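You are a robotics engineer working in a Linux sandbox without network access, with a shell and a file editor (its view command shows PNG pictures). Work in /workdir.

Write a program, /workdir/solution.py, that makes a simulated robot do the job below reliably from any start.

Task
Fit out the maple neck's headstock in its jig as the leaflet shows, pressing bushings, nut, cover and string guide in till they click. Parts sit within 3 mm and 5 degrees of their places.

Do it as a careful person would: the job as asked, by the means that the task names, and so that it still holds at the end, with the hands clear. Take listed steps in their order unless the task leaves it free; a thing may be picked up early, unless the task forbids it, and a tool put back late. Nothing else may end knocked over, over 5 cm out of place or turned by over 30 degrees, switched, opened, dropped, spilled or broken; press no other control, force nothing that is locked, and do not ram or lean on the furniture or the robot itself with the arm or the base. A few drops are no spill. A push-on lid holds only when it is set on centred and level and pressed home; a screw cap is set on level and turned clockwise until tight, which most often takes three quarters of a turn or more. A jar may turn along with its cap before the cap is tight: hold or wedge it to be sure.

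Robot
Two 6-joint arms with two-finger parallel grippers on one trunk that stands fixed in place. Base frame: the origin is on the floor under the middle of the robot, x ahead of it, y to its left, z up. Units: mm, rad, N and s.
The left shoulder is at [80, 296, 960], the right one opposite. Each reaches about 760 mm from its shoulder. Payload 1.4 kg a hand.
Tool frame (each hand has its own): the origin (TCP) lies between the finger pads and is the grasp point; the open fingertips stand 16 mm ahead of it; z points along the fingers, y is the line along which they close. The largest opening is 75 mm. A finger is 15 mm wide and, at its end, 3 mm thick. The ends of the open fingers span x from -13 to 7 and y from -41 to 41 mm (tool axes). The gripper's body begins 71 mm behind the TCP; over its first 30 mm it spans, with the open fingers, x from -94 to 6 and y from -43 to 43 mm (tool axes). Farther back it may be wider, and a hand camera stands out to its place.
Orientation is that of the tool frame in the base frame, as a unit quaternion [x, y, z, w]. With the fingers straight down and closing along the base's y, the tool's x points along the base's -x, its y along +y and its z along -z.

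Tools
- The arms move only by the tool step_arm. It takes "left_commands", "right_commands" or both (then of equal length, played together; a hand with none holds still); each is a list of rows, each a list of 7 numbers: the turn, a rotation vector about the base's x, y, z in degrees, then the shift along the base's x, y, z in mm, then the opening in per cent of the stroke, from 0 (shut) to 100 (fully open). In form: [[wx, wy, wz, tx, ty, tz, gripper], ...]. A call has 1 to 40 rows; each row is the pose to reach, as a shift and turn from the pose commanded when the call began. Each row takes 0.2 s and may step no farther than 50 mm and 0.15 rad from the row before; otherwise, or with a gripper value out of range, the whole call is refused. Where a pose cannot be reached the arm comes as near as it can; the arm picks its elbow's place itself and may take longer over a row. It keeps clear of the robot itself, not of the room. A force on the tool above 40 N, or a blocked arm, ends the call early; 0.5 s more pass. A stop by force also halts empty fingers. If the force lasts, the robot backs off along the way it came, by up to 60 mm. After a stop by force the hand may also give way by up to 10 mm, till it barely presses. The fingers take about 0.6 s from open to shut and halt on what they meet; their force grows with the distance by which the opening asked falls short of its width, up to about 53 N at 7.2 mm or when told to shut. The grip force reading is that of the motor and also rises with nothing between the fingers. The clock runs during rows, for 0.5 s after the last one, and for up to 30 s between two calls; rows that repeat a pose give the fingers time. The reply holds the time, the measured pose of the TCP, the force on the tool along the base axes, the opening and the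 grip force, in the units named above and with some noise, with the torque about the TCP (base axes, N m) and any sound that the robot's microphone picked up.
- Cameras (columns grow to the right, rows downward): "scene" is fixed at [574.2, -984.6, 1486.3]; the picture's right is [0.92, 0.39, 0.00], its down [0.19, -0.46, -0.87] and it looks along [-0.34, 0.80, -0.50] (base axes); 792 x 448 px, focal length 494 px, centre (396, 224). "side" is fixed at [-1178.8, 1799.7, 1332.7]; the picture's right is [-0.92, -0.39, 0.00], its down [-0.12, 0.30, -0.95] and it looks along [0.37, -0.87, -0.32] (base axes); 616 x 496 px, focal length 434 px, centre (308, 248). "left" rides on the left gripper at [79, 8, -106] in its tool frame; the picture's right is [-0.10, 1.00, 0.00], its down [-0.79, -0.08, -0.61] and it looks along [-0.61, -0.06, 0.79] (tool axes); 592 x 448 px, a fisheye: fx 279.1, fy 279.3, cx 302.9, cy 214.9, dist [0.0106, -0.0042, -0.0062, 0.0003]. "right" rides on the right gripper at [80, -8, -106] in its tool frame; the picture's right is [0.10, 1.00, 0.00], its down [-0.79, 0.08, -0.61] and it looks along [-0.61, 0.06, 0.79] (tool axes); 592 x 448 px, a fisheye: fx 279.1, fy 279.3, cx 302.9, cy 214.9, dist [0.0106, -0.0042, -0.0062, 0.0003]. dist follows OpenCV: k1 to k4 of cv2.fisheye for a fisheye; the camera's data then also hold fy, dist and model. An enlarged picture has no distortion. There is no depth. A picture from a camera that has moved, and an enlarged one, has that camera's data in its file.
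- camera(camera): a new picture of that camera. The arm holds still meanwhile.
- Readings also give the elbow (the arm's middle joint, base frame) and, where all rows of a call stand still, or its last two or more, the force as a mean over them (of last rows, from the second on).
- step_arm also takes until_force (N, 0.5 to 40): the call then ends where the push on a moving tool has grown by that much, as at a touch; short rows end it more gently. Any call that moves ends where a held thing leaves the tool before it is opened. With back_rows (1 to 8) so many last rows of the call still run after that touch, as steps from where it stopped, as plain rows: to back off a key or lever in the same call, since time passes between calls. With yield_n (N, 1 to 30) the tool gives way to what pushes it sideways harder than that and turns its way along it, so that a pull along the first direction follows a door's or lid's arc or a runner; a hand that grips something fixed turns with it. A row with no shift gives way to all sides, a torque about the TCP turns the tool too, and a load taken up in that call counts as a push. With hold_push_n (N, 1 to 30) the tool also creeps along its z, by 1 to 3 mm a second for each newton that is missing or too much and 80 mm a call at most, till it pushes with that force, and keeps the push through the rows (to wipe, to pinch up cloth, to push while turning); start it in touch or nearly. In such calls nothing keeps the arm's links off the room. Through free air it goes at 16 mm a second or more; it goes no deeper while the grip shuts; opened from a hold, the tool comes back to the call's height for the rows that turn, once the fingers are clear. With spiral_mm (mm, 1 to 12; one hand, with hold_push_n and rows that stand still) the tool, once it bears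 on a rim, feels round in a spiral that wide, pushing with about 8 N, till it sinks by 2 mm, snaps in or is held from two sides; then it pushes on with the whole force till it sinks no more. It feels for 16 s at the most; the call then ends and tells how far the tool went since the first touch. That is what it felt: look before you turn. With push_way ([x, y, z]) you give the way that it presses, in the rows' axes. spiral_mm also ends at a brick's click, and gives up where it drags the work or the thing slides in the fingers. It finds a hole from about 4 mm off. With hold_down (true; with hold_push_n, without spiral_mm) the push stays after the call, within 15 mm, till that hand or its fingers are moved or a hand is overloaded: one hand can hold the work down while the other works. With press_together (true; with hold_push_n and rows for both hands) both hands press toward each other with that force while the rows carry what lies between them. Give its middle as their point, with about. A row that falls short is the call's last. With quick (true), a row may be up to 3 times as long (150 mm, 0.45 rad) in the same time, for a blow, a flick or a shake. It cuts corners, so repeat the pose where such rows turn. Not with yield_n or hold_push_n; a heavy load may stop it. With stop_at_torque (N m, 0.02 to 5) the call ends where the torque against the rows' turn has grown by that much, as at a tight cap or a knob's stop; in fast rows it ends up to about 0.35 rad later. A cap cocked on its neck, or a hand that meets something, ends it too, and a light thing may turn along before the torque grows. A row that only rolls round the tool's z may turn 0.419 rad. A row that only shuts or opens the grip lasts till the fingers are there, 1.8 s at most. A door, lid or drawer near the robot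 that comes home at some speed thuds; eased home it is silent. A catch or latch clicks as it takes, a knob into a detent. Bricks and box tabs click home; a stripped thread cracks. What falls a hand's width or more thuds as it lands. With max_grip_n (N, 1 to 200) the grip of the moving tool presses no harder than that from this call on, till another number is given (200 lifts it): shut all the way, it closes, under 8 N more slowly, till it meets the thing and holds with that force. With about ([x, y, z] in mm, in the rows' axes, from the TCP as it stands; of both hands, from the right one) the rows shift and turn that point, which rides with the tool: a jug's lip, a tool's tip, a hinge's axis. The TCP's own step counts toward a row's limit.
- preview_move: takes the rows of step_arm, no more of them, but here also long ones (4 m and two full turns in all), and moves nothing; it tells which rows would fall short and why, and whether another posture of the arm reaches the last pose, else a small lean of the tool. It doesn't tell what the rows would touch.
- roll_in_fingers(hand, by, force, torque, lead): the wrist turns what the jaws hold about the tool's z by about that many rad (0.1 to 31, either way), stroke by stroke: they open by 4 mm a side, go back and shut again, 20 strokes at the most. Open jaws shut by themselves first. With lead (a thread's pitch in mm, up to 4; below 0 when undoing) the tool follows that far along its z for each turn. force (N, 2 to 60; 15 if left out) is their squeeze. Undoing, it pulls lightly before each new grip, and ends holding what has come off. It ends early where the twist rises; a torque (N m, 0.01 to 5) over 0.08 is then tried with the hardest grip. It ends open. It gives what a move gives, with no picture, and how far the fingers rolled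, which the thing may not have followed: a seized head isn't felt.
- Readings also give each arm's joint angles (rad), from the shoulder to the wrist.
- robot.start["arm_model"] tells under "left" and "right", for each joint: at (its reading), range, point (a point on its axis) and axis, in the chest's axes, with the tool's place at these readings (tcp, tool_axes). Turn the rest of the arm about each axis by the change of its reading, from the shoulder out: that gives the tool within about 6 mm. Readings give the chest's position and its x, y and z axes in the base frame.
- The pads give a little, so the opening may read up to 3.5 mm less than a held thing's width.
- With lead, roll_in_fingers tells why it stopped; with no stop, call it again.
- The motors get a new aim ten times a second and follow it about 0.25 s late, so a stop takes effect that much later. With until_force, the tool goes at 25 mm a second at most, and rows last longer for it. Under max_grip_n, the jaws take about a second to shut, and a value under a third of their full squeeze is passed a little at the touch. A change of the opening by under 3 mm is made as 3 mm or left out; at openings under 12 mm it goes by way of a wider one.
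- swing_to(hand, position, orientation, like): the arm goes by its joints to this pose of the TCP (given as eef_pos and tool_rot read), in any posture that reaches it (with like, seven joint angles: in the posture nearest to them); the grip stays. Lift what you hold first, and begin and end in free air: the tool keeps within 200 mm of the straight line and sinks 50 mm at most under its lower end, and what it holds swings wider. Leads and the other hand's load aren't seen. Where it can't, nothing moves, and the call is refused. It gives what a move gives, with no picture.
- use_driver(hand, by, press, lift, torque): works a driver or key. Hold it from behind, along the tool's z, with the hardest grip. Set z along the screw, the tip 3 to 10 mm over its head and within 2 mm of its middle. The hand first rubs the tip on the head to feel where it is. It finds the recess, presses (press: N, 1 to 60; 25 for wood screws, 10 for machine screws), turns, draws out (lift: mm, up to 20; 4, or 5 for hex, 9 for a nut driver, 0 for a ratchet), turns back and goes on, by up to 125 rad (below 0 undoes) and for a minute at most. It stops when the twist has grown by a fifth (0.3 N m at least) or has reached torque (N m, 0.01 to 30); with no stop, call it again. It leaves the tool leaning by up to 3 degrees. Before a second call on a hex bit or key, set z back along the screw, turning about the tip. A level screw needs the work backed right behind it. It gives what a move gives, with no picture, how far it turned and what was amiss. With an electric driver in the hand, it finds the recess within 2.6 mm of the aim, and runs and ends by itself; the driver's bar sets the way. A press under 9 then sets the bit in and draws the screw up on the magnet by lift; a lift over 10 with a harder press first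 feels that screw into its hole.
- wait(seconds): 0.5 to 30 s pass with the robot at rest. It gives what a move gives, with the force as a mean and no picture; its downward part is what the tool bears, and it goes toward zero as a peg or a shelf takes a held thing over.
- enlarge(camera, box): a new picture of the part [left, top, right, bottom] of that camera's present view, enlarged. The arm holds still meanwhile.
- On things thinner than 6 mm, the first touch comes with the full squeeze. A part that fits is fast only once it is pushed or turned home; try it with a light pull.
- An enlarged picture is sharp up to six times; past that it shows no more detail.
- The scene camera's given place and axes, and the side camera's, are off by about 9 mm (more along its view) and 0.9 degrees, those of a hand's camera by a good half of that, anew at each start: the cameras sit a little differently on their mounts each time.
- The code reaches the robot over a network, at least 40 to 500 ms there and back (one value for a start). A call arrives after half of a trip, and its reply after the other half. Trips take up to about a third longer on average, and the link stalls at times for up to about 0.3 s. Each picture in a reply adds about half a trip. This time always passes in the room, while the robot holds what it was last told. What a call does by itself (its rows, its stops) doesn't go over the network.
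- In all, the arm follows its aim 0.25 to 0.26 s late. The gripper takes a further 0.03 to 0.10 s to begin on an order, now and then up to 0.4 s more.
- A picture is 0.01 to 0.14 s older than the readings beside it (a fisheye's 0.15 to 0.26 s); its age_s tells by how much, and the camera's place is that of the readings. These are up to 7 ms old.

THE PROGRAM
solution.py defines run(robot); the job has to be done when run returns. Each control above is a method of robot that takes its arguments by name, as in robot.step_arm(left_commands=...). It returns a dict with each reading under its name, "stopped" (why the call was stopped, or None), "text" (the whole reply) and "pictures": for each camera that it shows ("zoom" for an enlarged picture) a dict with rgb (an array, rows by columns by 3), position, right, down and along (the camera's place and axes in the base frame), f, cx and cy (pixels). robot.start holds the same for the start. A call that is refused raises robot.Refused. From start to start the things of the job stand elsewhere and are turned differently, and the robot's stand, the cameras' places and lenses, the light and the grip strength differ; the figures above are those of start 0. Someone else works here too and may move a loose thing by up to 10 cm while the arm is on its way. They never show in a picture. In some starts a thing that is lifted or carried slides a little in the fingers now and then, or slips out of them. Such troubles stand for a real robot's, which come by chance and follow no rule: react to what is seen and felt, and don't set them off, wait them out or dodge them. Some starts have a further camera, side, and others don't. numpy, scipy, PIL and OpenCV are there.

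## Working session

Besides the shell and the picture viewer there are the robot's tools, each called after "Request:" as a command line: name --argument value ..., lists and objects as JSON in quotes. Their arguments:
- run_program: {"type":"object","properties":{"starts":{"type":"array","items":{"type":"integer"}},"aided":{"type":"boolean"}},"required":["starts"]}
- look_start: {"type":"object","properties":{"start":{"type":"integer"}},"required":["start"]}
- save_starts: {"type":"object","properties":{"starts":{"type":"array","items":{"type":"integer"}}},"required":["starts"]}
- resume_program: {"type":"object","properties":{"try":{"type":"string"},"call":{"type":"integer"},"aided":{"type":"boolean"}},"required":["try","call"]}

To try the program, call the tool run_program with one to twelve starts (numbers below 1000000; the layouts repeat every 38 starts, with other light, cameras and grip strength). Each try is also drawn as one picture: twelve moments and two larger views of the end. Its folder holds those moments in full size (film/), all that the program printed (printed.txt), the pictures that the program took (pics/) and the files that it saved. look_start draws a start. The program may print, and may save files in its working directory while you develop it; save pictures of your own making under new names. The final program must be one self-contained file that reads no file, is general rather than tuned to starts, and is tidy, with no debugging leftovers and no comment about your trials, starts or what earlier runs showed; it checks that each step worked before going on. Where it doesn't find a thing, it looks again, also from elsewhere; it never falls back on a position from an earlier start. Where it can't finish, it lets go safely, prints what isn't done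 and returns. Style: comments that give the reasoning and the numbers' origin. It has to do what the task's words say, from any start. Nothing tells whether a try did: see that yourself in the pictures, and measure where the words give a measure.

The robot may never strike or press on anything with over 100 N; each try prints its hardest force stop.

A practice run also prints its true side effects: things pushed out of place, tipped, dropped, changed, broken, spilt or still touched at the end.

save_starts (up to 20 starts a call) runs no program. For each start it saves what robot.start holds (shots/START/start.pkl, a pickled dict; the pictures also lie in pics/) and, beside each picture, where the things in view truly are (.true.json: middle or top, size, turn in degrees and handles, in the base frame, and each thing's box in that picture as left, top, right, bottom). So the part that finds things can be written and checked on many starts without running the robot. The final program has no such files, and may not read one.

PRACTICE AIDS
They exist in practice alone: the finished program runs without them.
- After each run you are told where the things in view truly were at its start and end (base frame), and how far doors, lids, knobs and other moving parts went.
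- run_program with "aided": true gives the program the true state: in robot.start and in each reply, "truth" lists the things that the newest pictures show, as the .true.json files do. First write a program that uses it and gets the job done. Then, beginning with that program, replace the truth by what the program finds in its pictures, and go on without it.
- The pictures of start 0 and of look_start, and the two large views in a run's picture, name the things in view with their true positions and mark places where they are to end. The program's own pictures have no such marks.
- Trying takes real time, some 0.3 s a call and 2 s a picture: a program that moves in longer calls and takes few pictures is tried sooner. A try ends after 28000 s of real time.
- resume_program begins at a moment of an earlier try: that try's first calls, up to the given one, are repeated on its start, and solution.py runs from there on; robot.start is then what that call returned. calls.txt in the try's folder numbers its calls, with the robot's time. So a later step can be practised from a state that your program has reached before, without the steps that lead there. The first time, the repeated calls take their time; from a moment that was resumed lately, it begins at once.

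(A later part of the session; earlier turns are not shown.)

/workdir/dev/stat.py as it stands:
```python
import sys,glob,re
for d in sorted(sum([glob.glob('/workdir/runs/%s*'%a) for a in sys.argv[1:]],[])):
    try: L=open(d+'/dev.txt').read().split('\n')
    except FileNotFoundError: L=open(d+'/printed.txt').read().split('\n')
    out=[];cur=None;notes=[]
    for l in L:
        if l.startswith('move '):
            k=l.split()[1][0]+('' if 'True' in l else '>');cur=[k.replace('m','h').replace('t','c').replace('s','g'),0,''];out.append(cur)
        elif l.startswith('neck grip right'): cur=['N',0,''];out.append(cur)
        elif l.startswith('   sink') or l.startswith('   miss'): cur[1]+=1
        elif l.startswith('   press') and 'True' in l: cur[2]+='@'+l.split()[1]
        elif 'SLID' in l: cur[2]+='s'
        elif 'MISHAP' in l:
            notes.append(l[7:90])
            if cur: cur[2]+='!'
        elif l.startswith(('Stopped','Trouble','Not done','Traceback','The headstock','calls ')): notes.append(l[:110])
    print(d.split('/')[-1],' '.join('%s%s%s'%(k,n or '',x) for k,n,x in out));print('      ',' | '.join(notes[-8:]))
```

```bash
cd /workdir && python3 dev/stat.py 059 | cut -c1-200 | head -80; grep -n -i "nut" runs/059_start61/dev.txt | head -60
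```

```text
059_start160 h1 h1 h1 h1 h1 h1 N1 b1@25 b1@25 b1@25 b> b2@25 b> b1@25 b> b1@25 n1@14 c1@14 g1@14
       The headstock is fitted out. | calls 650 pics 149 real 981 s cpu 82 s
059_start165 h1 h1 h1 hs!s h1 h1 h1 N2 b> b2@19 b> b1@19 b> b2@25 b> b1@19 b> b2@19 b> b1@19 n2@19 c1@14 g1@14
       the right hand is kept from its place | The headstock is fitted out. | calls 797 pics 164 real 1092 s cpu 98 s
059_start170 h1 h1 h1 h1 h1 h> h1 N1 b1@19 b1@19 b> b1@19 b> b1@19 b> b1@19 b> b1@19 n1@19 c1@14 g1@14
       The headstock is fitted out. | calls 732 pics 173 real 1215 s cpu 166 s
059_start190 h1 h! h1 h1 h1 h1 h> h1 N1 b> b!s b1@25 b> b1@19 b> b2@19 b> b1@19 b> b2@19 b> b1@19 n> n2@14 c> c! c> c c7! c c1@19 g1@14
       the machine head has turned in the fingers | the bushing sits too far askew in the fingers | the truss rod cover is no longer where it was | the truss rod cover does not go in | The headstock i
059_start21 h1 h1 h1 h1 h1 h1 N1 b> b5@19 b> b! b6@19 b> b2@19 b> b6@19 b> b2@19 b> b7! b1@14 n2@9 c2@14 g2@14
       the bushing sits too far askew in the fingers | the bushing does not go in | The headstock is fitted out. | calls 1028 pics 188 real 1364 s cpu 120 s
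059_start25 h1 h1 h1 h1 h1 h1 N5 b> b! b1@19 b> b1@19 b> b1@25 b> b1@19 b> b1@19 b> b1@19 n1@19 c> c1@14 g1! g7s! g2@14
       the bushing is not well in the fingers | the string guide sits too far askew in the fingers | the string guide does not go in | The headstock is fitted out. | calls 985 pics 241 real 1352 s cpu
059_start58 h1 h1 h1 h1 h1 h1 N2 b> b! b1@19 b> b3@25 b> b1@19 b> b3@25 b> b2@19 b> b1@25 n1@14 c> c1@14 g1@14
       the bushing sits too far askew in the fingers | The headstock is fitted out. | calls 852 pics 165 real 1164 s cpu 107 s
059_start59 h1 h1 h1s h3 h1 h1 N2 b> b2@19 b> b2@14 b> b3@19 b> b1@19 b> b1@19 b> b1@19 n1@14 c1@14 g2@14
       The headstock is fitted out. | calls 781 pics 162 real 1151 s cpu 105 s
059_start60 h1 h1 h1 h1 h1 h1 N4 b> b! b3@19 b> b3@19 b> b3@19 b> b2@19 b> b1@19 b> b! b! b3@25 n> n2@19 c> c1@14 g2@14
       the bushing sits too far askew in the fingers | the bushing sits too far askew in the fingers | the bushing sits too far askew in the fingers | The headstock is fitted out. | calls 954 pics 179
059_start61 h1 h1 h> h1 h1 h1 h1 N2 b> b2@19 b> b2@25 b> b2@19 b> b3@25 b> b1@19 b> b1@19 n3!
       Trouble with the nut: no nut is to be found where the hands can take it. | Traceback (most recent call last): | Trouble with the nut: no nut is to be found where the hands can take it. | Traceb
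059_start62 h1 h1 h1 h1 h1 h1 N1 b> b1@19 b> b2@19 b> b1@25 b> b1@19 b> b2@25 b> b1@25 n2@19 c> c1@9 g1@9
       The headstock is fitted out. | calls 740 pics 159 real 1090 s cpu 105 s
059_start63 h1 h1 h2 h1 h1 h1 N2 b> b2@19 b> b2@19 b> b1@25 b> b1@19 b> b1@19 b> b1@25 n2@19 c> c1@14 g1@14
       The headstock is fitted out. | calls 818 pics 161 real 1117 s cpu 96 s
26:   see nut [531.3   39.99 751.76  -0.03   0.08   0.38] 0.84 170
445:move nut [531.3   39.99 751.76  -0.03   0.08   0.38] cost 1.39 right [ 631.09 -135.02  791.38    0.06   -0.23    0.3 ] True tilt 35 lean 0
446:   see nut [531.71  40.06 751.78  -0.07   0.05   0.2 ] 0.96 211
474:   seated nut [-0.53  0.68 -0.19 -0.11 -0.04  0.11] 0.42 153
475:   see nut [ 632.37 -133.71  793.39    0.11   -0.22    0.49] 0.54 251
477:   seated nut [ 0.51  0.8   0.2  -0.1  -0.06  0.15] 0.27 155
478:   see nut [ 632.58 -135.96  794.02  -16.38    0.15    0.74] 0.67 251
480:   seated nut [ 0.47  0.35  0.12 -0.1  -0.09 -0.08] 0.34 154
481:   see nut [ 632.37 -133.64  793.37    0.09   -0.2     9.02] 0.22 250
482:MISHAP the nut does not stand in its hole
483:   see nut [ 633.99 -136.78  793.95  -13.84   -0.02    0.37] 0.59 251
499:   inspect nut [ 611.02 -129.58  809.2   167.91    2.91    5.  ] [ 611.02 -129.58  809.2   167.91    2.91    5.  ] lean 168 0.62 0.00
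500:   inspect nut [ 616.45 -128.87  800.37   88.83   -0.7     1.17] [ 616.45 -128.87  800.37   88.83   -0.7     1.17] lean 89 0.66 0.00
501:   inspect nut [ 616.45 -128.87  800.37   88.83   -0.7     1.17] [ 616.45 -128.87  800.37   88.83   -0.7     1.17] lean 89 0.66 0.00
502:   inspect nut [675.32 -56.11 755.04  87.2   -4.74   6.55] [674.31 -57.81 753.97  90.05  -5.48   1.93] lean 87 0.47 0.37
503:   inspect nut [675.32 -56.11 755.04  87.2   -4.74   6.55] [674.31 -57.81 753.97  90.05  -5.48   1.93] lean 87 0.47 0.37
504:   inspect nut [ 617.77  -57.88  807.8     0.57 -180.      0.  ] [ 618.52  -57.99  807.8     0.57 -179.99    0.  ] lean 180 0.65 0.47
505:   inspect nut [ 662.25   69.31  760.8  -180.     -0.78   -0.02] [ 664.57   69.67  760.8  -179.92   -5.43   -0.03] lean 180 0.65 0.00
506:   inspect nut [ 615.37   24.41  807.8  -180.     -0.71   -0.03] [ 615.57   24.33  807.79 -179.99   -0.62    0.08] lean 180 0.68 0.70
525:   inspect nut [660.71 205.21 754.59  -3.61 119.34 125.22] [662.29 206.37 754.55  -4.33 119.51 125.57] lean 87 0.49 0.00
526:   inspect nut [660.71 205.21 754.59  -3.61 119.34 125.22] [659.98 206.25 755.95 -12.78 111.79 128.12] lean 87 0.49 0.59
527:   inspect nut [ 621.63  185.03  807.8  -180.     -0.93   -0.04] [621.7  184.88 807.81 180.     0.31   0.06] lean 180 0.64 0.70
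528:Trouble with the nut: no nut is to be found where the hands can take it.
534:    ('the nut', lambda: self.fit_on_neck(NUTS)),
547:<run_path>.Hopeless: no nut is to be found where the hands can take it
566:   inspect nut [604.59 273.19 801.43  98.87   0.58  -0.35] [605.38 272.05 802.03  99.94   2.81  -0.79] lean 99 0.63 0.25
567:   inspect nut [669.39 289.66 750.8   -0.5  180.     0.02] [669.77 289.71 750.8   -0.64 179.97   0.03] lean 180 0.50 0.68
568:   inspect nut [618.13 295.84 808.85  -1.94 178.43  13.86] [616.63 295.31 808.8   -2.03 178.32  15.2 ] lean 171 0.87 0.75
569:Trouble with the nut: no nut is to be found where the hands can take it.
575:    ('the nut', lambda: self.fit_on_neck(NUTS)),
588:<run_path>.Hopeless: no nut is to be found where the hands can take it
604:   inspect nut [833.62 274.81 743.5   82.06  44.03  47.62] [835.   274.5  743.41  81.44  43.33  47.09] lean 90 0.60 0.00
605:   inspect nut [833.62 274.81 743.5   82.06  44.03  47.62] [835.   274.5  743.41  81.44  43.33  47.09] lean 90 0.60 0.00
606:   inspect nut [833.62 274.81 743.5   82.06  44.03  47.62] [835.   274.5  743.41  81.44  43.33  47.09] lean 90 0.60 0.00
607:   inspect nut [648.19 326.06 760.8   -0.87 179.98   0.  ] [647.44 328.11 760.8   -0.7  179.98  -0.  ] lean 180 0.67 0.73
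608:Trouble with the nut: no nut is to be found where the hands can take it.
614:    ('the nut', lambda: self.fit_on_neck(NUTS)),
627:<run_path>.Hopeless: no nut is to be found where the hands can take it
631:   inspect nut [677.6  321.59 752.91 175.63   1.74  12.19] [675.68 320.76 752.46 176.7   -7.1   14.53] lean 171 0.47 0.45
632:   inspect nut [677.6  321.59 752.91 175.63   1.74  12.19] [675.68 320.76 752.46 176.7   -7.1   14.53] lean 171 0.47 0.45
633:   inspect nut [ 616.92  260.13  800.67   -0.15 -125.78 -127.19] [ 616.92  260.13  800.67   -0.15 -125.78 -127.19] lean 89 0.87 0.00
634:   inspect nut [ 616.92  260.13  800.67   -0.15 -125.78 -127.19] [ 616.92  260.13  800.67   -0.15 -125.78 -127.19] lean 89 0.87 0.00
635:   inspect nut [ 616.92  260.13  800.67   -0.15 -125.78 -127.19] [ 616.92  260.13  800.67   -0.15 -125.78 -127.19] lean 89 0.87 0.00
638:   inspect nut [682.34 265.44 750.8   -1.01 179.97   0.01] [682.34 265.44 750.8   -1.01 179.97   0.01] lean 180 0.71 0.00
639:   inspect nut [682.34 265.44 750.8   -1.01 179.97   0.01] [682.34 265.44 750.8   -1.01 179.97   0.01] lean 180 0.71 0.00
640:   inspect nut [626.87 322.04 808.97  -6.45 174.81   6.35] [625.23 322.56 808.97  -6.82 174.77   6.34] lean 174 0.72 0.75
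641:Trouble with the nut: no nut is to be found where the hands can take it.
647:    ('the nut', lambda: self.fit_on_neck(NUTS)),
660:<run_path>.Hopeless: no nut is to be found where the hands can take it
663:   inspect nut [682.6  316.14 740.     0.01   0.04 149.02] [681.57 315.35 740.     0.01   0.04 155.11] lean 0 0.25 0.15
664:   inspect nut [625.95 310.68 801.06  -0.96 133.53 116.36] [626.01 312.2  798.95  -1.68 125.32 128.97] lean 98 0.84 0.88
665:Trouble with the nut: no nut is to be found where the hands can take it.
671:    ('the nut', lambda: self.fit_on_neck(NUTS)),
684:<run_path>.Hopeless: no nut is to be found where the hands can take it
685:Not done: the nut, the truss rod cover, the string guide
```

```bash
cd /workdir && cat dev/src/g_hands.py
```

```text
# --------------------------------------------------------------------------- handling

class Hands(Eyes):
    """Picks parts up, puts them down and fits them."""

    def pick(self, part, move):
        """Take a part. False if it lies otherwise than was thought, so that the grip must be chosen anew."""
        kind, thought, arm = part.kind, part.T, move.arm
        arm.opening = move.width + move.spare
        rise = carry(thought, part.shape.points)[:, 2].max() - carry(thought @ move.grasp, hand_points(0))[:, 2].min()
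        above = overlook(arm, thought @ move.grasp, thought[:3, 3], rise + 25)
        self.go(arm, above)
        if not self.examine(arm, part, thought, 10):
            if not self.visit(arm, part, thought, 10):
                part.lose(thought[:3, 3])
                raise Failure(f'the {kind.name} is no longer where it was')
            self.go(arm, above)
        moved = gap(thought, part.T)
        part.doubts = part.doubts + 1 if norm(moved[:3]) > 5 or norm(moved[3:]) > 0.1 else 0
        if part.doubts > 1:  # when views keep disagreeing, it lies on another side and must be made out anew
            part.lose(part.T[:3, 3])
        if part.doubts:
            return False
        goal, point = part.T @ move.grasp, np.array([0, 0, 11])  # between the pads' ends
        arm.move(raised(goal, rise + 3), 12)
        arm.part = part
        part.lose(part.T[:3, 3])  # till it is let go of in good order
        self.bench.shunned.append(goal)  # till it has proved good
        arm.land(goal, point, (1.4, 1.9 if kind is HEADS else 1.2))
        miss = carry(inv(arm.tool()) @ goal, point) - point
        arm.grip(0)
        print('   grip', miss, arm.width)  # DEV
        if not -2.2 < arm.width - move.width < 1.0:  # the pads give by about 1.2 mm
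            raise Failure(f'the {kind.name} is not well in the fingers')
        self.bench.shunned.pop()
        arm.held = shift(miss[0], 0, miss[2]) @ inv(move.grasp)  # closing has centred it between the fingers
        arm.pinched = arm.width
        arm.move(raised(arm.tool(), 14), 4)
        return True

    @staticmethod
    def check_hold(arm):
        if abs(arm.width - arm.pinched) > 2:
            raise Failure(f'the {arm.part.kind.name} has slipped')

    def carry_to(self, arm, goal):
        tools = np.array([arm.tool(), goal @ inv(arm.held)])
        self.go(arm, tools[1], max(18, *tools[:, 2, 3] - arm.part.shape.bottom(tools @ arm.held)))
        self.check_hold(arm)

    def regard(self, arm):
        """See how the part sits in the fingers. Gives the view, and whether that has shown it."""
        kind = arm.part.kind
        view = self.bench.mask(arm.look(around(carry(arm.tool() @ arm.held, (0, 0, 0)), 48)))
        T, pinched = view.tool @ arm.held, shift(z=kind.height)
        roll = 0.001 if kind.round else 0.05

        def fit_from(start, spread):
            fit = Fit(kind.shape, [view], start, spread, 2.5, frame=start @ pinched)
            fit = Fit(kind.shape, [view], fit.T, spread, 1.0, frame=fit.T @ pinched)
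            # An outline that is 0.1 mm off would put the part 1 mm nearer or farther. So, along
            # the line of sight, it is put where it is likeliest without the picture.
            place = (fit.T @ pinched)[:3, 3]
            ray = place - view.T[:3, 3]
            weighed = ray / np.square(spread[:3])
            fit.T = shift(*ray * (weighed @ ((start @ pinched)[:3, 3] - place)) / (weighed @ ray)) @ fit.T
            return fit

        # The grip is known to 0.7 mm, unless the part has slid down since; so a slide has to fit clearly better.
        kept = fit_from(T, (0.7, 0.7, 0.7, 0.06, 0.06, roll))
        print('   held', s6(inv(T @ pinched) @ kept.T @ pinched), '%.2f %d' % (kept.support, kept.count))  # DEV
        slid = [fit_from(raised(T, -drop), (0.6, 0.6, 3, 0.12, 0.12, 2 * roll)) for drop in (0, 3, 6, 9)]
        fit = max([kept] + slid, key=lambda other: other.support + 0.1 * (other is kept))
        print('   SLID', s6(inv(T @ pinched) @ fit.T @ pinched), '%.2f %d' % (fit.support, fit.count)) if fit is not kept else None  # DEV
        if fit.support > 0.5:
            arm.held = inv(view.tool) @ fit.T
        return view, fit.support > 0.4

    @staticmethod
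    def let_go(arm, T=None):
        """Open the fingers round a part, which is then at T (None: to be looked for), and back off upward."""
        part = arm.part
        part.last = carry(arm.tool(), (0, 0, 11))
        arm.ease()
        arm.grip(max(arm.width + 11, part.kind.opening))
        arm.held, arm.part, part.T = None, None, T
        arm.move(raised(arm.tool(), part.kind.top - part.kind.tips + 25), 8)

    def set_down(self, arm, goal):
        self.carry_to(arm, raised(goal, 15))
        _, shown = self.regard(arm)
        arm.push(raised(goal, 3) @ inv(arm.held), (0, 0, 0), arm.held[:3, 3])
        arm.push(goal @ inv(arm.held), 2 * DOWN, arm.held[:3, 3], 3)
        stands = shown and lean_of(goal) < 1 and arm.part.kind is not GUIDES
        self.let_go(arm, shift(*(arm.tool() @ arm.held - goal)[:2, 3]) @ goal if stands else None)

    def put_away(self, arm):
        """After a mishap: free the hand, laying what it still holds on the bench."""
        if arm.held is None or arm.width < 1:
            return self.let_go(arm)
        arm.pinched = arm.width
        arm.move(raised(arm.tool(), 25), 5)
        T, spots = arm.tool() @ arm.held, self.bench.free_spots()
        T = np.eye(4) if lean_of(T) < 25 else shift(*-T[:2, 3], -arm.part.shape.bottom(T)) @ T
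        goals = np.array([shift(*spot) @ spin(z=yaw) @ T for spot in spots for yaw in YAWS])
        cost = awkwardness(self.bench, arm, arm.part, raised(goals, 3) @ inv(arm.held), BENCH)
        self.set_down(arm, goals[(cost + norm(goals[:, :3, 3] - arm.tool()[:3, 3]) / 500).argmin()])

    @staticmethod
    def refit(base, view):
        """The pose of the jig or the neck as a view shows it; its known pose if too little of it shows."""
        spread = (2, 2, 0.5, 0.003, 0.003, 0.005)
        fit = Fit(base.shape, [view], base.T, spread, 3.0)
        if fit.support < 0.85:  # from 3 mm off, it may have settled on neighbouring edges
            wider = Fit(base.shape, [view], search(base.shape, view, [base.T], 8)[0], spread, 1.5)
            print('   wider', s6(inv(base.T) @ wider.T), '%.2f %d' % (wider.support, wider.count), s6(inv(base.T) @ fit.T), '%.2f %d' % (fit.support, fit.count))  # DEV
            fit = wider if wider.merit > fit.merit + 20 else fit
        print('   line' if view.arm.part is None else '   base', s6(inv(base.T) @ fit.T), '%.2f %d' % (fit.support, fit.count))  # DEV
        return fit.T if fit.support > 0.5 else base.T

    def aim(self, arm, kind, base, seat):
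        """From one picture: the held part's place in the fingers, its seat, and where it must enter."""
        view, shown = self.regard(arm)
        if not shown:
            raise Failure(f'the {kind.name} has turned in the fingers')
        view.cover(kind.shape, view.tool @ arm.held)
        seen = self.refit(base, view)
        goal = seen @ seat
        if kind is not BUSHINGS:
            return goal, goal
        head = min(self.bench.all_of(HEADS), key=lambda head: norm((head.T - goal)[:3, 3]))
        view.uncover()
        self.bench.mask(view, head).cover(kind.shape, view.tool @ arm.held)
        post = seen @ inv(base.T) @ head.T
        fit = Fit(POST, [view], post, (0.7, 0.7, 0.1, 0.002, 0.002, 0.001), 1.5, seen[2, 3] + HEADSTOCK + 0.5)
        print('   post', s6(inv(post) @ fit.T)[:3], '%.2f %d' % (fit.support, fit.count))  # DEV
        tip = carry(fit.T if fit.support > 0.6 and fit.count > 30 else post, (0, 0, HEADS.top))
        return goal, shift(*(tip - goal[:3, 3])[:2]) @ goal

    @staticmethod
    def height_over(arm, goal):
        return (inv(goal) @ arm.tool() @ arm.held)[2, 3]

    @staticmethod
    def enter(arm, kind, goal, foot):
        """Bring a peg into its hole as one does by feel: tipped, so that `foot`, a point of its edge, is lowest.

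        That point dips into the hole from some mm off and is slid against the hole's wall, which
        lines the peg up. Then the peg is set upright and sinks. A bushing goes onto its post the
        same way, with the edge of its bore. The forces (N) are just enough to move the parts,
        which slide easily, past the joints' friction.
        """
        point, way = carry(arm.held, foot), goal[:3, :3] @ kind.ways(foot)[1]

        def tool(inside, depth, tip):
            return goal @ kind.tipped(foot, inside, depth, tip) @ inv(arm.held)

        def tell(name):  # DEV
            T = inv(goal) @ arm.tool() @ arm.held  # DEV
            print('   %-6s' % name, carry(T, foot) - foot - (0, 0, kind.over), s6(T)[3:])  # DEV

        arm.land(tool(kind.inside, -2, kind.tip), point, (kind.inside / 2, 1.5))
        tell('land')  # DEV
        gap_left = (carry(arm.tool(), point) - carry(tool(0, 1, 0), point))[2]
        arm.push(raised(arm.tool(), -gap_left), 1.2 * DOWN, point, 3)
        tell('touch')  # DEV
        arm.push(tool(0, 2, kind.tip), 2 * DOWN + 1.6 * way, point)
        tell('slide')  # DEV
        arm.push(tool(0, 3, 0), 3 * DOWN + 1.1 * way, point, 5)
        tell('right')  # DEV
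        arm.push(tool(0, 5, 0), 4 * DOWN, point, 3)
        tell('sink')  # DEV

    def thread(self, arm, goal):
        """Bring a bushing down its post and into the hole, pushing the post to the hole's middle if need be."""
        point, entry = arm.held[:3, 3], BUSHINGS.entry
        arm.push(raised(goal, entry - 2) @ inv(arm.held), 2.5 * DOWN, point, 5)
        for way in ring(0, 0, 0, 1, 5)[[0, 2, 4, 1, 3]]:
            print('   thread', s6(inv(goal) @ arm.tool() @ arm.held))  # DEV
            if self.height_over(arm, goal) < entry - 2.5:
                break
            arm.push(raised(goal, entry - 3) @ inv(arm.held), 3 * DOWN + 2 * way, point, 3)
        arm.push(goal @ inv(arm.held), 5 * DOWN, point, 3)
        print('   thread', s6(inv(goal) @ arm.tool() @ arm.held))  # DEV
        return self.height_over(arm, goal) < entry - 2

    def insert(self, arm, part, base, seat):
        """Put the held part into its seat, which is given in the base's frame, and let go of it."""
        kind, bias = part.kind, 0.0
        # The aim is least sure along the line of sight, so later landings are nearer to the camera or farther off.
        for count, beyond in enumerate((0, 0, 1.8, -1.8, 0, 3, -3)):
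            self.carry_to(arm, raised(base.T @ seat, kind.over + 13))
            goal, start = self.aim(arm, kind, base, seat)
            if arm.room(raised(goal, kind.over) @ inv(arm.held)) < -0.05:
                raise Failure(f'the {kind.name} sits too far askew in the fingers')
            costs = entry_costs(self.bench, arm, part, goal, inv(arm.held)[None])[:, 0]
            feet = [kind.feet[k] for k in np.argsort(costs) if costs[k] <= costs.min() + 1]
            foot = feet[count % len(feet)]
            sight = unit((goal - arm.camera())[:3, 3] * (1, 1, 0))
            self.enter(arm, kind, start @ shift(bias) if kind is NUTS else shift(*beyond * sight) @ start, foot)
            self.check_hold(arm)
            off = (inv(goal) @ arm.tool() @ arm.held)[:3, 3]
            if kind.over - off[2] < kind.sunk:
                # It rests on the rim, which tells its height in the fingers. The arm gives by 1 mm under this push.
                arm.held = arm.held @ shift(z=0.7 * np.clip(kind.over - off[2] - 1, -2, 2))
            elif kind is NUTS and abs(off[0]) > 1.3:  # its slot is open at both ends
                bias = np.clip(bias - off[0] / 2, -4, 4)
            elif norm(off[:2]) < 5 and (kind is not BUSHINGS or self.thread(arm, goal)):  # or it is beside its post
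                return self.let_go(arm, arm.tool() @ arm.held)
            arm.move(raised(arm.tool(), kind.over + 6 - self.height_over(arm, goal)), 4)
        raise Failure(f'the {kind.name} does not go in')

    @staticmethod
    def stands_in(part, seat):
        off = gap(seat, part.T)
        return norm(off[:2]) < 2.3 and lean_of(part.T) < 10 and (part.kind.round or abs(off[5]) < 0.2)

    def check_standing(self, arm, part, base, seat):
        """See that a part stands upright in its hole, about 2 mm proud, as it must before it is pressed."""
        votes = []  # One view can be fooled: by a glint, or by a part that stands higher up and nearer.
        for yaw in (-35, 35, 0):
            self.go(arm, vantage(arm, seat[:3, 3], 70, 5, yaw))
            view = self.lined_up(arm, base, (inv(base.T) @ seat)[:3, 3], part.kind.scene)
            votes.append(self.is_seated([view], part, raised(seat, 1.5))
                         or self.read(view, part, raised(seat, 2), 8) and self.stands_in(part, seat))
            if sum(votes) == 2:
                return
        raise Failure(f'the {part.kind.name} does not stand in its hole')

    def press(self, arm, part, base, seat):
        """With the fingertips, press a part that stands in its hole, harder and harder till it clicks."""
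        kind, (end, back, front) = part.kind, FINGER[0][:3]
        top = raised(seat, kind.top + 2)  # it stands out by about 2 mm
        tools = raised(top, -kind.tips) @ kind.grasps
        # The wrist is the softest joint, so the fingers stand as upright as the reach allows.
        cost = awkwardness(self.bench, arm, part, tools, top[2, 3]) + kind.barred + (TILTS[:, None] / 25) ** 2
        cost += 0.3 * norm(gap(arm.tool(), tools)[..., 3:])
        tool = tools[np.unravel_index(cost.argmin(), cost.shape)]
        point = np.array([(back + front) / 2 - np.clip(tool[2, 0] / 0.15, -1, 1) * 4.5, 0, end])  # their lower end
        arm.opening = kind.opening
        self.go(arm, raised(tool, 26))
        view = self.lined_up(arm, base, (inv(base.T) @ seat)[:3, 3], kind.scene)
        goal = inv(view.error) @ shift(*top[:3, 3] - carry(tool, point)) @ tool
        arm.grip(kind.opening if kind.press else 0)
        arm.land(raised(goal, 4), point, (1.0, 1.8))
        arm.grip(kind.press)
        arm.push(raised(arm.tool(), goal[2, 3] - arm.tool()[2, 3]), 2 * DOWN, point, 3)
        touch = arm.tool()
        way = DOWN + 0.1 * unit((top[:3, 3] - arm.pivots[0]) * (1, 1, 0))  # slanting outward eases the joints
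        # Push fits take up to 30 N. Far out, the joints trail so much from 20 N on that the robot
        # takes the arm for blocked. Its stop comes a moment late, so the push rises at full speed.
        for force in (9, 14, 19, 25, 30):
            off = carry(arm.tool(), point) - carry(goal, point)
            if arm.clicked or norm(off[:2]) > 7 or -off[2] > 6 + force / 4:  # farther, the tips have slid off
                break
            with contextlib.suppress(Stopped):
                arm.push(raised(arm.tool(), -1.5), force * way, point, 1)
            print('   press', force, carry(arm.tool(), point) - carry(goal, point), arm.clicked, 'tilt %.0f' % lean_of(tool @ spin(y=180)))  # DEV
        arm.push(touch, DOWN, point, 3)
        arm.move(raised(goal, 28), 8)
        arm.grip(kind.opening)

    def lined_up(self, arm, base, point, size):
        """A view of a point of the base, its pose corrected by how the base itself shows in it."""
        view = self.bench.mask(arm.look(around(carry(base.T, point), size)))
        view.error = base.T @ inv(self.refit(base, view))
        view.T, view.tool = view.error @ view.T, view.error @ view.tool
        return view

    def views_of(self, base, point):
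        """Two views from different sides, which together tell heights."""
        views = []
        for yaw in (-35, 35):
            self.go(self.right, vantage(self.right, carry(base.T, point), 80, 10, yaw))
            views.append(self.lined_up(self.right, base, point, 80))
        return views

    def is_seated(self, views, part, seat, within=2.0):
        """Whether the views show the part `within` so many mm and 4 degrees of its seat. If so, it gets that pose."""
        kind = part.kind
        for view in views:
            view.uncover()
            self.bench.mask(view, part)
        spread = (0.7, 0.7, 0.3 * len(views) ** 2, 0.015, 0.015, 0.001 if kind.round else 0.03)
        fit = Fit(kind.shape, views, seat, spread, 1.5, seat[2, 3] + kind.entry + 0.7)
        off = six_of(inv(seat) @ fit.T)
        print('   seated', kind.name, s6(inv(seat) @ fit.T), '%.2f %d' % (fit.support, fit.count))  # DEV
        # In a single view, a part that stands too high may seem to be shifted instead.
        if fit.support > 0.55 and norm(off[:2]) < 1 + len(views) and abs(off[2]) < within and norm(off[3:]) < 0.07:
            part.T = seat @ shift(*off[:2])
            return True
        return False

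    def make_fast(self, arm, part, base, seat):
        """Press a part that stands in its seat home, if it is of that kind, and check that it is there."""
        kind, point = part.kind, (inv(base.T) @ seat)[:3, 3]
        for _ in range(4):
            if kind.press is not None and not arm.clicked:
                self.check_standing(arm, part, base, seat)
                with contextlib.suppress(Stopped):
                    self.press(arm, part, base, seat)
        part.T = seat
        seen = self.is_seated([self.lined_up(arm, base, point, kind.scene)], part, seat)
        if not (seen if kind.press is None else arm.clicked):
            if not self.is_seated(self.views_of(base, point), part, seat, 2.0 if kind.press is None else 0.6):
                raise Failure(f'the {kind.name} is not home')

    def plan(self, kind, seat):
        """The part of the kind that is handiest for a seat, and its next move."""
        bench = self.bench
        for again in (False, True):
            loose = bench.loose(kind)
            there = [part for part in loose if norm((part.T - seat)[:2, 3]) < 25]  # one in the way comes first
            costs = seat_costs(bench, self.right, there[0] if there else Thing(kind.shape, kind=kind), seat)
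            moves = {part: next_move(bench, self.arms, part, seat, costs) for part in there or loose}
            if any(move.cost < np.inf for move in moves.values()):
                return min(moves.items(), key=lambda item: item[1].cost)
            if again:
                raise Hopeless(f'no {kind.name} is to be found where the hands can take it')
            for part in moves:  # they may lie otherwise than was thought
                part.lose(part.T[:3, 3])
            self.seek(kind)
            self.hunt(kind, seat[:3, 3])

    def secure(self, part, base, seat):
        """Bring a part home that is in the right hand, or that stands in its seat already."""
        arm, goal = self.right, base.T @ seat
        arm.clicked = False
        part.homes.append(raised(goal, 0 if part.kind.press is None else 2))
        try:
            if arm.part:
                self.insert(arm, part, base, seat)
            self.make_fast(arm, part, base, goal)
        except Failure:
            if not arm.clicked:
                part.lose(goal[:3, 3])
                raise
            if arm.part:  # what has clicked is fast: pulling at it would lift the neck
                self.let_go(arm)
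            part.T = goal
        part.seat = seat

    def carry_out(self, part, move, base):
        """Make a move. True if that has fitted the part."""
        print('move', part.kind.name, s6(part.T), 'cost %.2f' % move.cost, move.arm.side, s6(move.goal), move.last, 'tilt %.0f lean %.0f' % (lean_of(move.grasp @ spin(y=180)), lean_of(part.T)))  # DEV
        if not self.pick(part, move):
            return False
        if move.last:
            self.secure(part, base, inv(base.T) @ move.goal)
        else:
            self.set_down(move.arm, move.goal)
        return move.last

    def install(self, kind, base, seat):
        """Fit one part of the kind, whatever befalls it on the way."""
        mishap = f'the {kind.name} does not lie still'
        self.bench.whim, self.bench.shunned = 0, []
        for attempt in range(12):
            try:
                for arm in self.arms:
                    if arm.part:
                        self.put_away(arm)
                self.seek(kind)
                for part in self.bench.loose(kind):
                    # One that only needs pressing is left in its hole, unless pressing keeps failing.
                    if kind.press is not None and attempt % 3 < 2 and self.stands_in(part, base.T @ seat):
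                        return self.secure(part, base, seat)
                if self.carry_out(*self.plan(kind, base.T @ seat), base):
                    return
            except Hopeless:
                raise
            except Failure as failure:
                mishap, self.bench.whim = str(failure), min(2, self.bench.whim + 0.5)
                print('MISHAP', mishap)  # DEV
        raise Failure(mishap)
```

```bash
cd /workdir && sed -n 440,500p runs/059_start61/dev.txt | cut -c1-170; cat dev/mis.py; ls runs/059_start61 runs/059_start61/pics | head -30
```

```text
   seated bushing [-0.09  0.07 -0.56 -0.44  0.16 -0.  ] 0.98 101
   seated bushing [-0.03  0.15 -0.66  0.03 -0.07  0.  ] 0.98 93
   seated bushing [ 0.01  0.11 -0.58 -0.04  0.03 -0.  ] 1.00 98
   seated bushing [-0.05  0.04 -0.46 -0.2  -0.07  0.  ] 0.98 101
== checkpoint 4 call 668
move nut [531.3   39.99 751.76  -0.03   0.08   0.38] cost 1.39 right [ 631.09 -135.02  791.38    0.06   -0.23    0.3 ] True tilt 35 lean 0
   see nut [531.71  40.06 751.78  -0.07   0.05   0.2 ] 0.96 211
   land 4 [ 0.06 -0.03 -0.97] [-2.23 -1.55 -2.87]
   grip [ 0.52 -0.03  0.82] 4.8
   held [ 0.01  0.1   0.04 -0.45  1.92 -0.08] 0.71 99
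   base [ 1.38 -0.24  0.03  0.03  0.06  0.05] 0.99 75
   land 3 [-1.1   0.36  1.05] [-0.94 -0.21 -2.07]
   land   [ 1.09 -2.37  0.95] [-4.66 -0.12 -0.1 ]
   touch  [ 1.36 -2.48 -2.64] [-4.59 -0.04 -0.32]
   slide  [-1.    1.2  -5.99] [-5.18  0.4   0.28]
   right  [-1.73  2.75 -6.13] [0.24 0.41 0.2 ]
   sink   [-1.31  0.34 -5.99] [0.06 0.26 0.14]
   held [-0.22  0.01 -0.55  0.76  1.82  0.27] 0.65 105
   base [ 1.69  0.28  0.03 -0.01  0.05  0.07] 0.99 77
   land 1 [-0.48 -0.68  0.87] [0. 0. 0.]
   land   [ 0.48 -1.33  1.13] [-4.7   0.36 -0.11]
   touch  [ 1.03 -0.08 -1.53] [-4.59  0.35 -0.07]
   slide  [ 0.71  1.09 -1.16] [-4.96 -0.23  0.24]
   right  [-0.04  3.31 -0.73] [ 0.25 -0.36  0.27]
   sink   [-2.19 -0.04 -6.83] [0.04 0.63 0.12]
   held [ 0.02  0.32  0.09 -2.48 -0.07  0.06] 0.67 103
   base [ 1.26  0.13 -0.03  0.02  0.03  0.07] 0.99 78
   land 1 [-0.77  0.15 -1.41] [0. 0. 0.]
   land   [ 0.78 -2.16  3.41] [-4.65  0.07 -0.08]
   touch  [-1.37 -2.42 -2.63] [-4.68  0.55 -0.34]
   slide  [-1.73 -0.79 -3.08] [-5.46  0.36  0.43]
   right  [-2.15  1.01 -2.37] [-0.09  0.38  0.29]
   sink   [-1.64 -1.79 -3.09] [-0.23  0.42  0.04]
   line [ 0.89  0.94  0.28 -0.01  0.09  0.14] 0.91 95
   seated nut [-0.53  0.68 -0.19 -0.11 -0.04  0.11] 0.42 153
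   see nut [ 632.37 -133.71  793.39    0.11   -0.22    0.49] 0.54 251
   line [ 0.66  0.21  0.06 -0.15  0.23  0.  ] 0.99 79
   seated nut [ 0.51  0.8   0.2  -0.1  -0.06  0.15] 0.27 155
   see nut [ 632.58 -135.96  794.02  -16.38    0.15    0.74] 0.67 251
   line [ 1.17 -0.05  0.23  0.08  0.12  0.08] 0.95 88
   seated nut [ 0.47  0.35  0.12 -0.1  -0.09 -0.08] 0.34 154
   see nut [ 632.37 -133.64  793.37    0.09   -0.2     9.02] 0.22 250
MISHAP the nut does not stand in its hole
   see nut [ 633.99 -136.78  793.95  -13.84   -0.02    0.37] 0.59 251
scan right [ 631.09 -135.02  740.  ] 10
   hint [ 631.09 -135.02  755.73] [([624.0, -135.0, 757.0], 180, 0.07), ([624.0, -134.0, 753.0], 90, 0.07)]
   hint [ 666.09 -135.02  755.73] [([690.0, -133.0, 743.0], 90, 0.82), ([634.0, -133.0, 801.0], 78, 0.6)]
   hint [ 648.59 -104.71  802.51] [([681.0, -90.0, 746.0], 91, 0.53), ([687.0, -87.0, 747.0], 168, 0.41)]
   hint [ 613.59 -104.71  802.51] [([623.0, -100.0, 804.0], 180, 0.64), ([626.0, -102.0, 800.0], 90, 0.53)]
   hint [ 596.09 -135.02  755.73] [([595.0, -152.0, 754.0], 90, 0.02), ([602.0, -118.0, 754.0], 0, 0.0)]
   hint [ 613.59 -165.33  790.3 ] [([616.0, -185.0, 791.0], 180, 0.25), ([617.0, -182.0, 788.0], 88, 0.21)]
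   hint [ 648.59 -165.33  790.3 ] [([678.0, -150.0, 747.0], 180, 0.22), ([644.0, -184.0, 787.0], 90, 0.04)]
   hint [ 591.09 -298.02  752.  ] []
   hint [674.09  48.98 752.  ] [([623.0, 19.0, 804.0], 180, 0.68), ([670.0, 65.0, 747.0], 180, 0.65)]
   hint [ 663.09 -134.02  752.  ] [([689.0, -136.0, 744.0], 90, 0.76), ([635.0, -133.0, 801.0], 79, 0.61)]
   hint [674.09 -25.02 752.  ] [([623.0, -68.0, 804.0], 180, 0.69), ([626.0, -38.0, 801.0], 89, 0.56)]
   hint [ 696.09 -134.02  752.  ] [([635.0, -134.0, 801.0], 79, 0.6), ([696.0, -132.0, 743.0], 87, 0.4)]
   hint [597.09  -7.02 752.  ] [([600.0, -23.0, 757.0], 180, 0.0), ([600.0, -25.0, 753.0], 90, 0.0)]
   hint [597.09 -22.02 752.  ] [([600.0, -23.0, 753.0], 90, 0.01), ([600.0, -20.0, 757.0], 180, 0.01)]
   inspect nut [ 611.02 -129.58  809.2   167.91    2.91    5.  ] [ 611.02 -129.58  809.2   167.91    2.91    5.  ] lean 168 0.62 0.00
   inspect nut [ 616.45 -128.87  800.37   88.83   -0.7     1.17] [ 616.45 -128.87  800.37   88.83   -0.7     1.17] lean 89 0.66 0.00
import sys,glob
d=glob.glob('/workdir/runs/'+sys.argv[1])[0];a,b=int(sys.argv[2]),int(sys.argv[3]);mx=int(sys.argv[4]) if len(sys.argv)>4 else 99
L=open(d+'/dev.txt').read().split('\n');last=-1;k=0
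for i,l in enumerate(L):
    if 'MISHAP' in l:
        k+=1
        if k>mx: break
        for j in range(max(last+1,i-a),min(len(L),i+b+1)): print(j,L[j][:170]);last=j
        print('--')
runs/059_start61:
calls.txt
ck_1.pkl
ck_2.pkl
ck_3.pkl
ck_4.pkl
dev.txt
film
film.png
log.pkl
pics
printed.txt
solution.py

runs/059_start61/pics:
000_left.json
000_left.png
000_right.json
000_right.png
000_scene.json
000_scene.png
000_side.json
000_side.png
005_right.json
005_right.png
007_zoom.json
007_zoom.png
010_zoom.json
010_zoom.png
013_zoom.json
```

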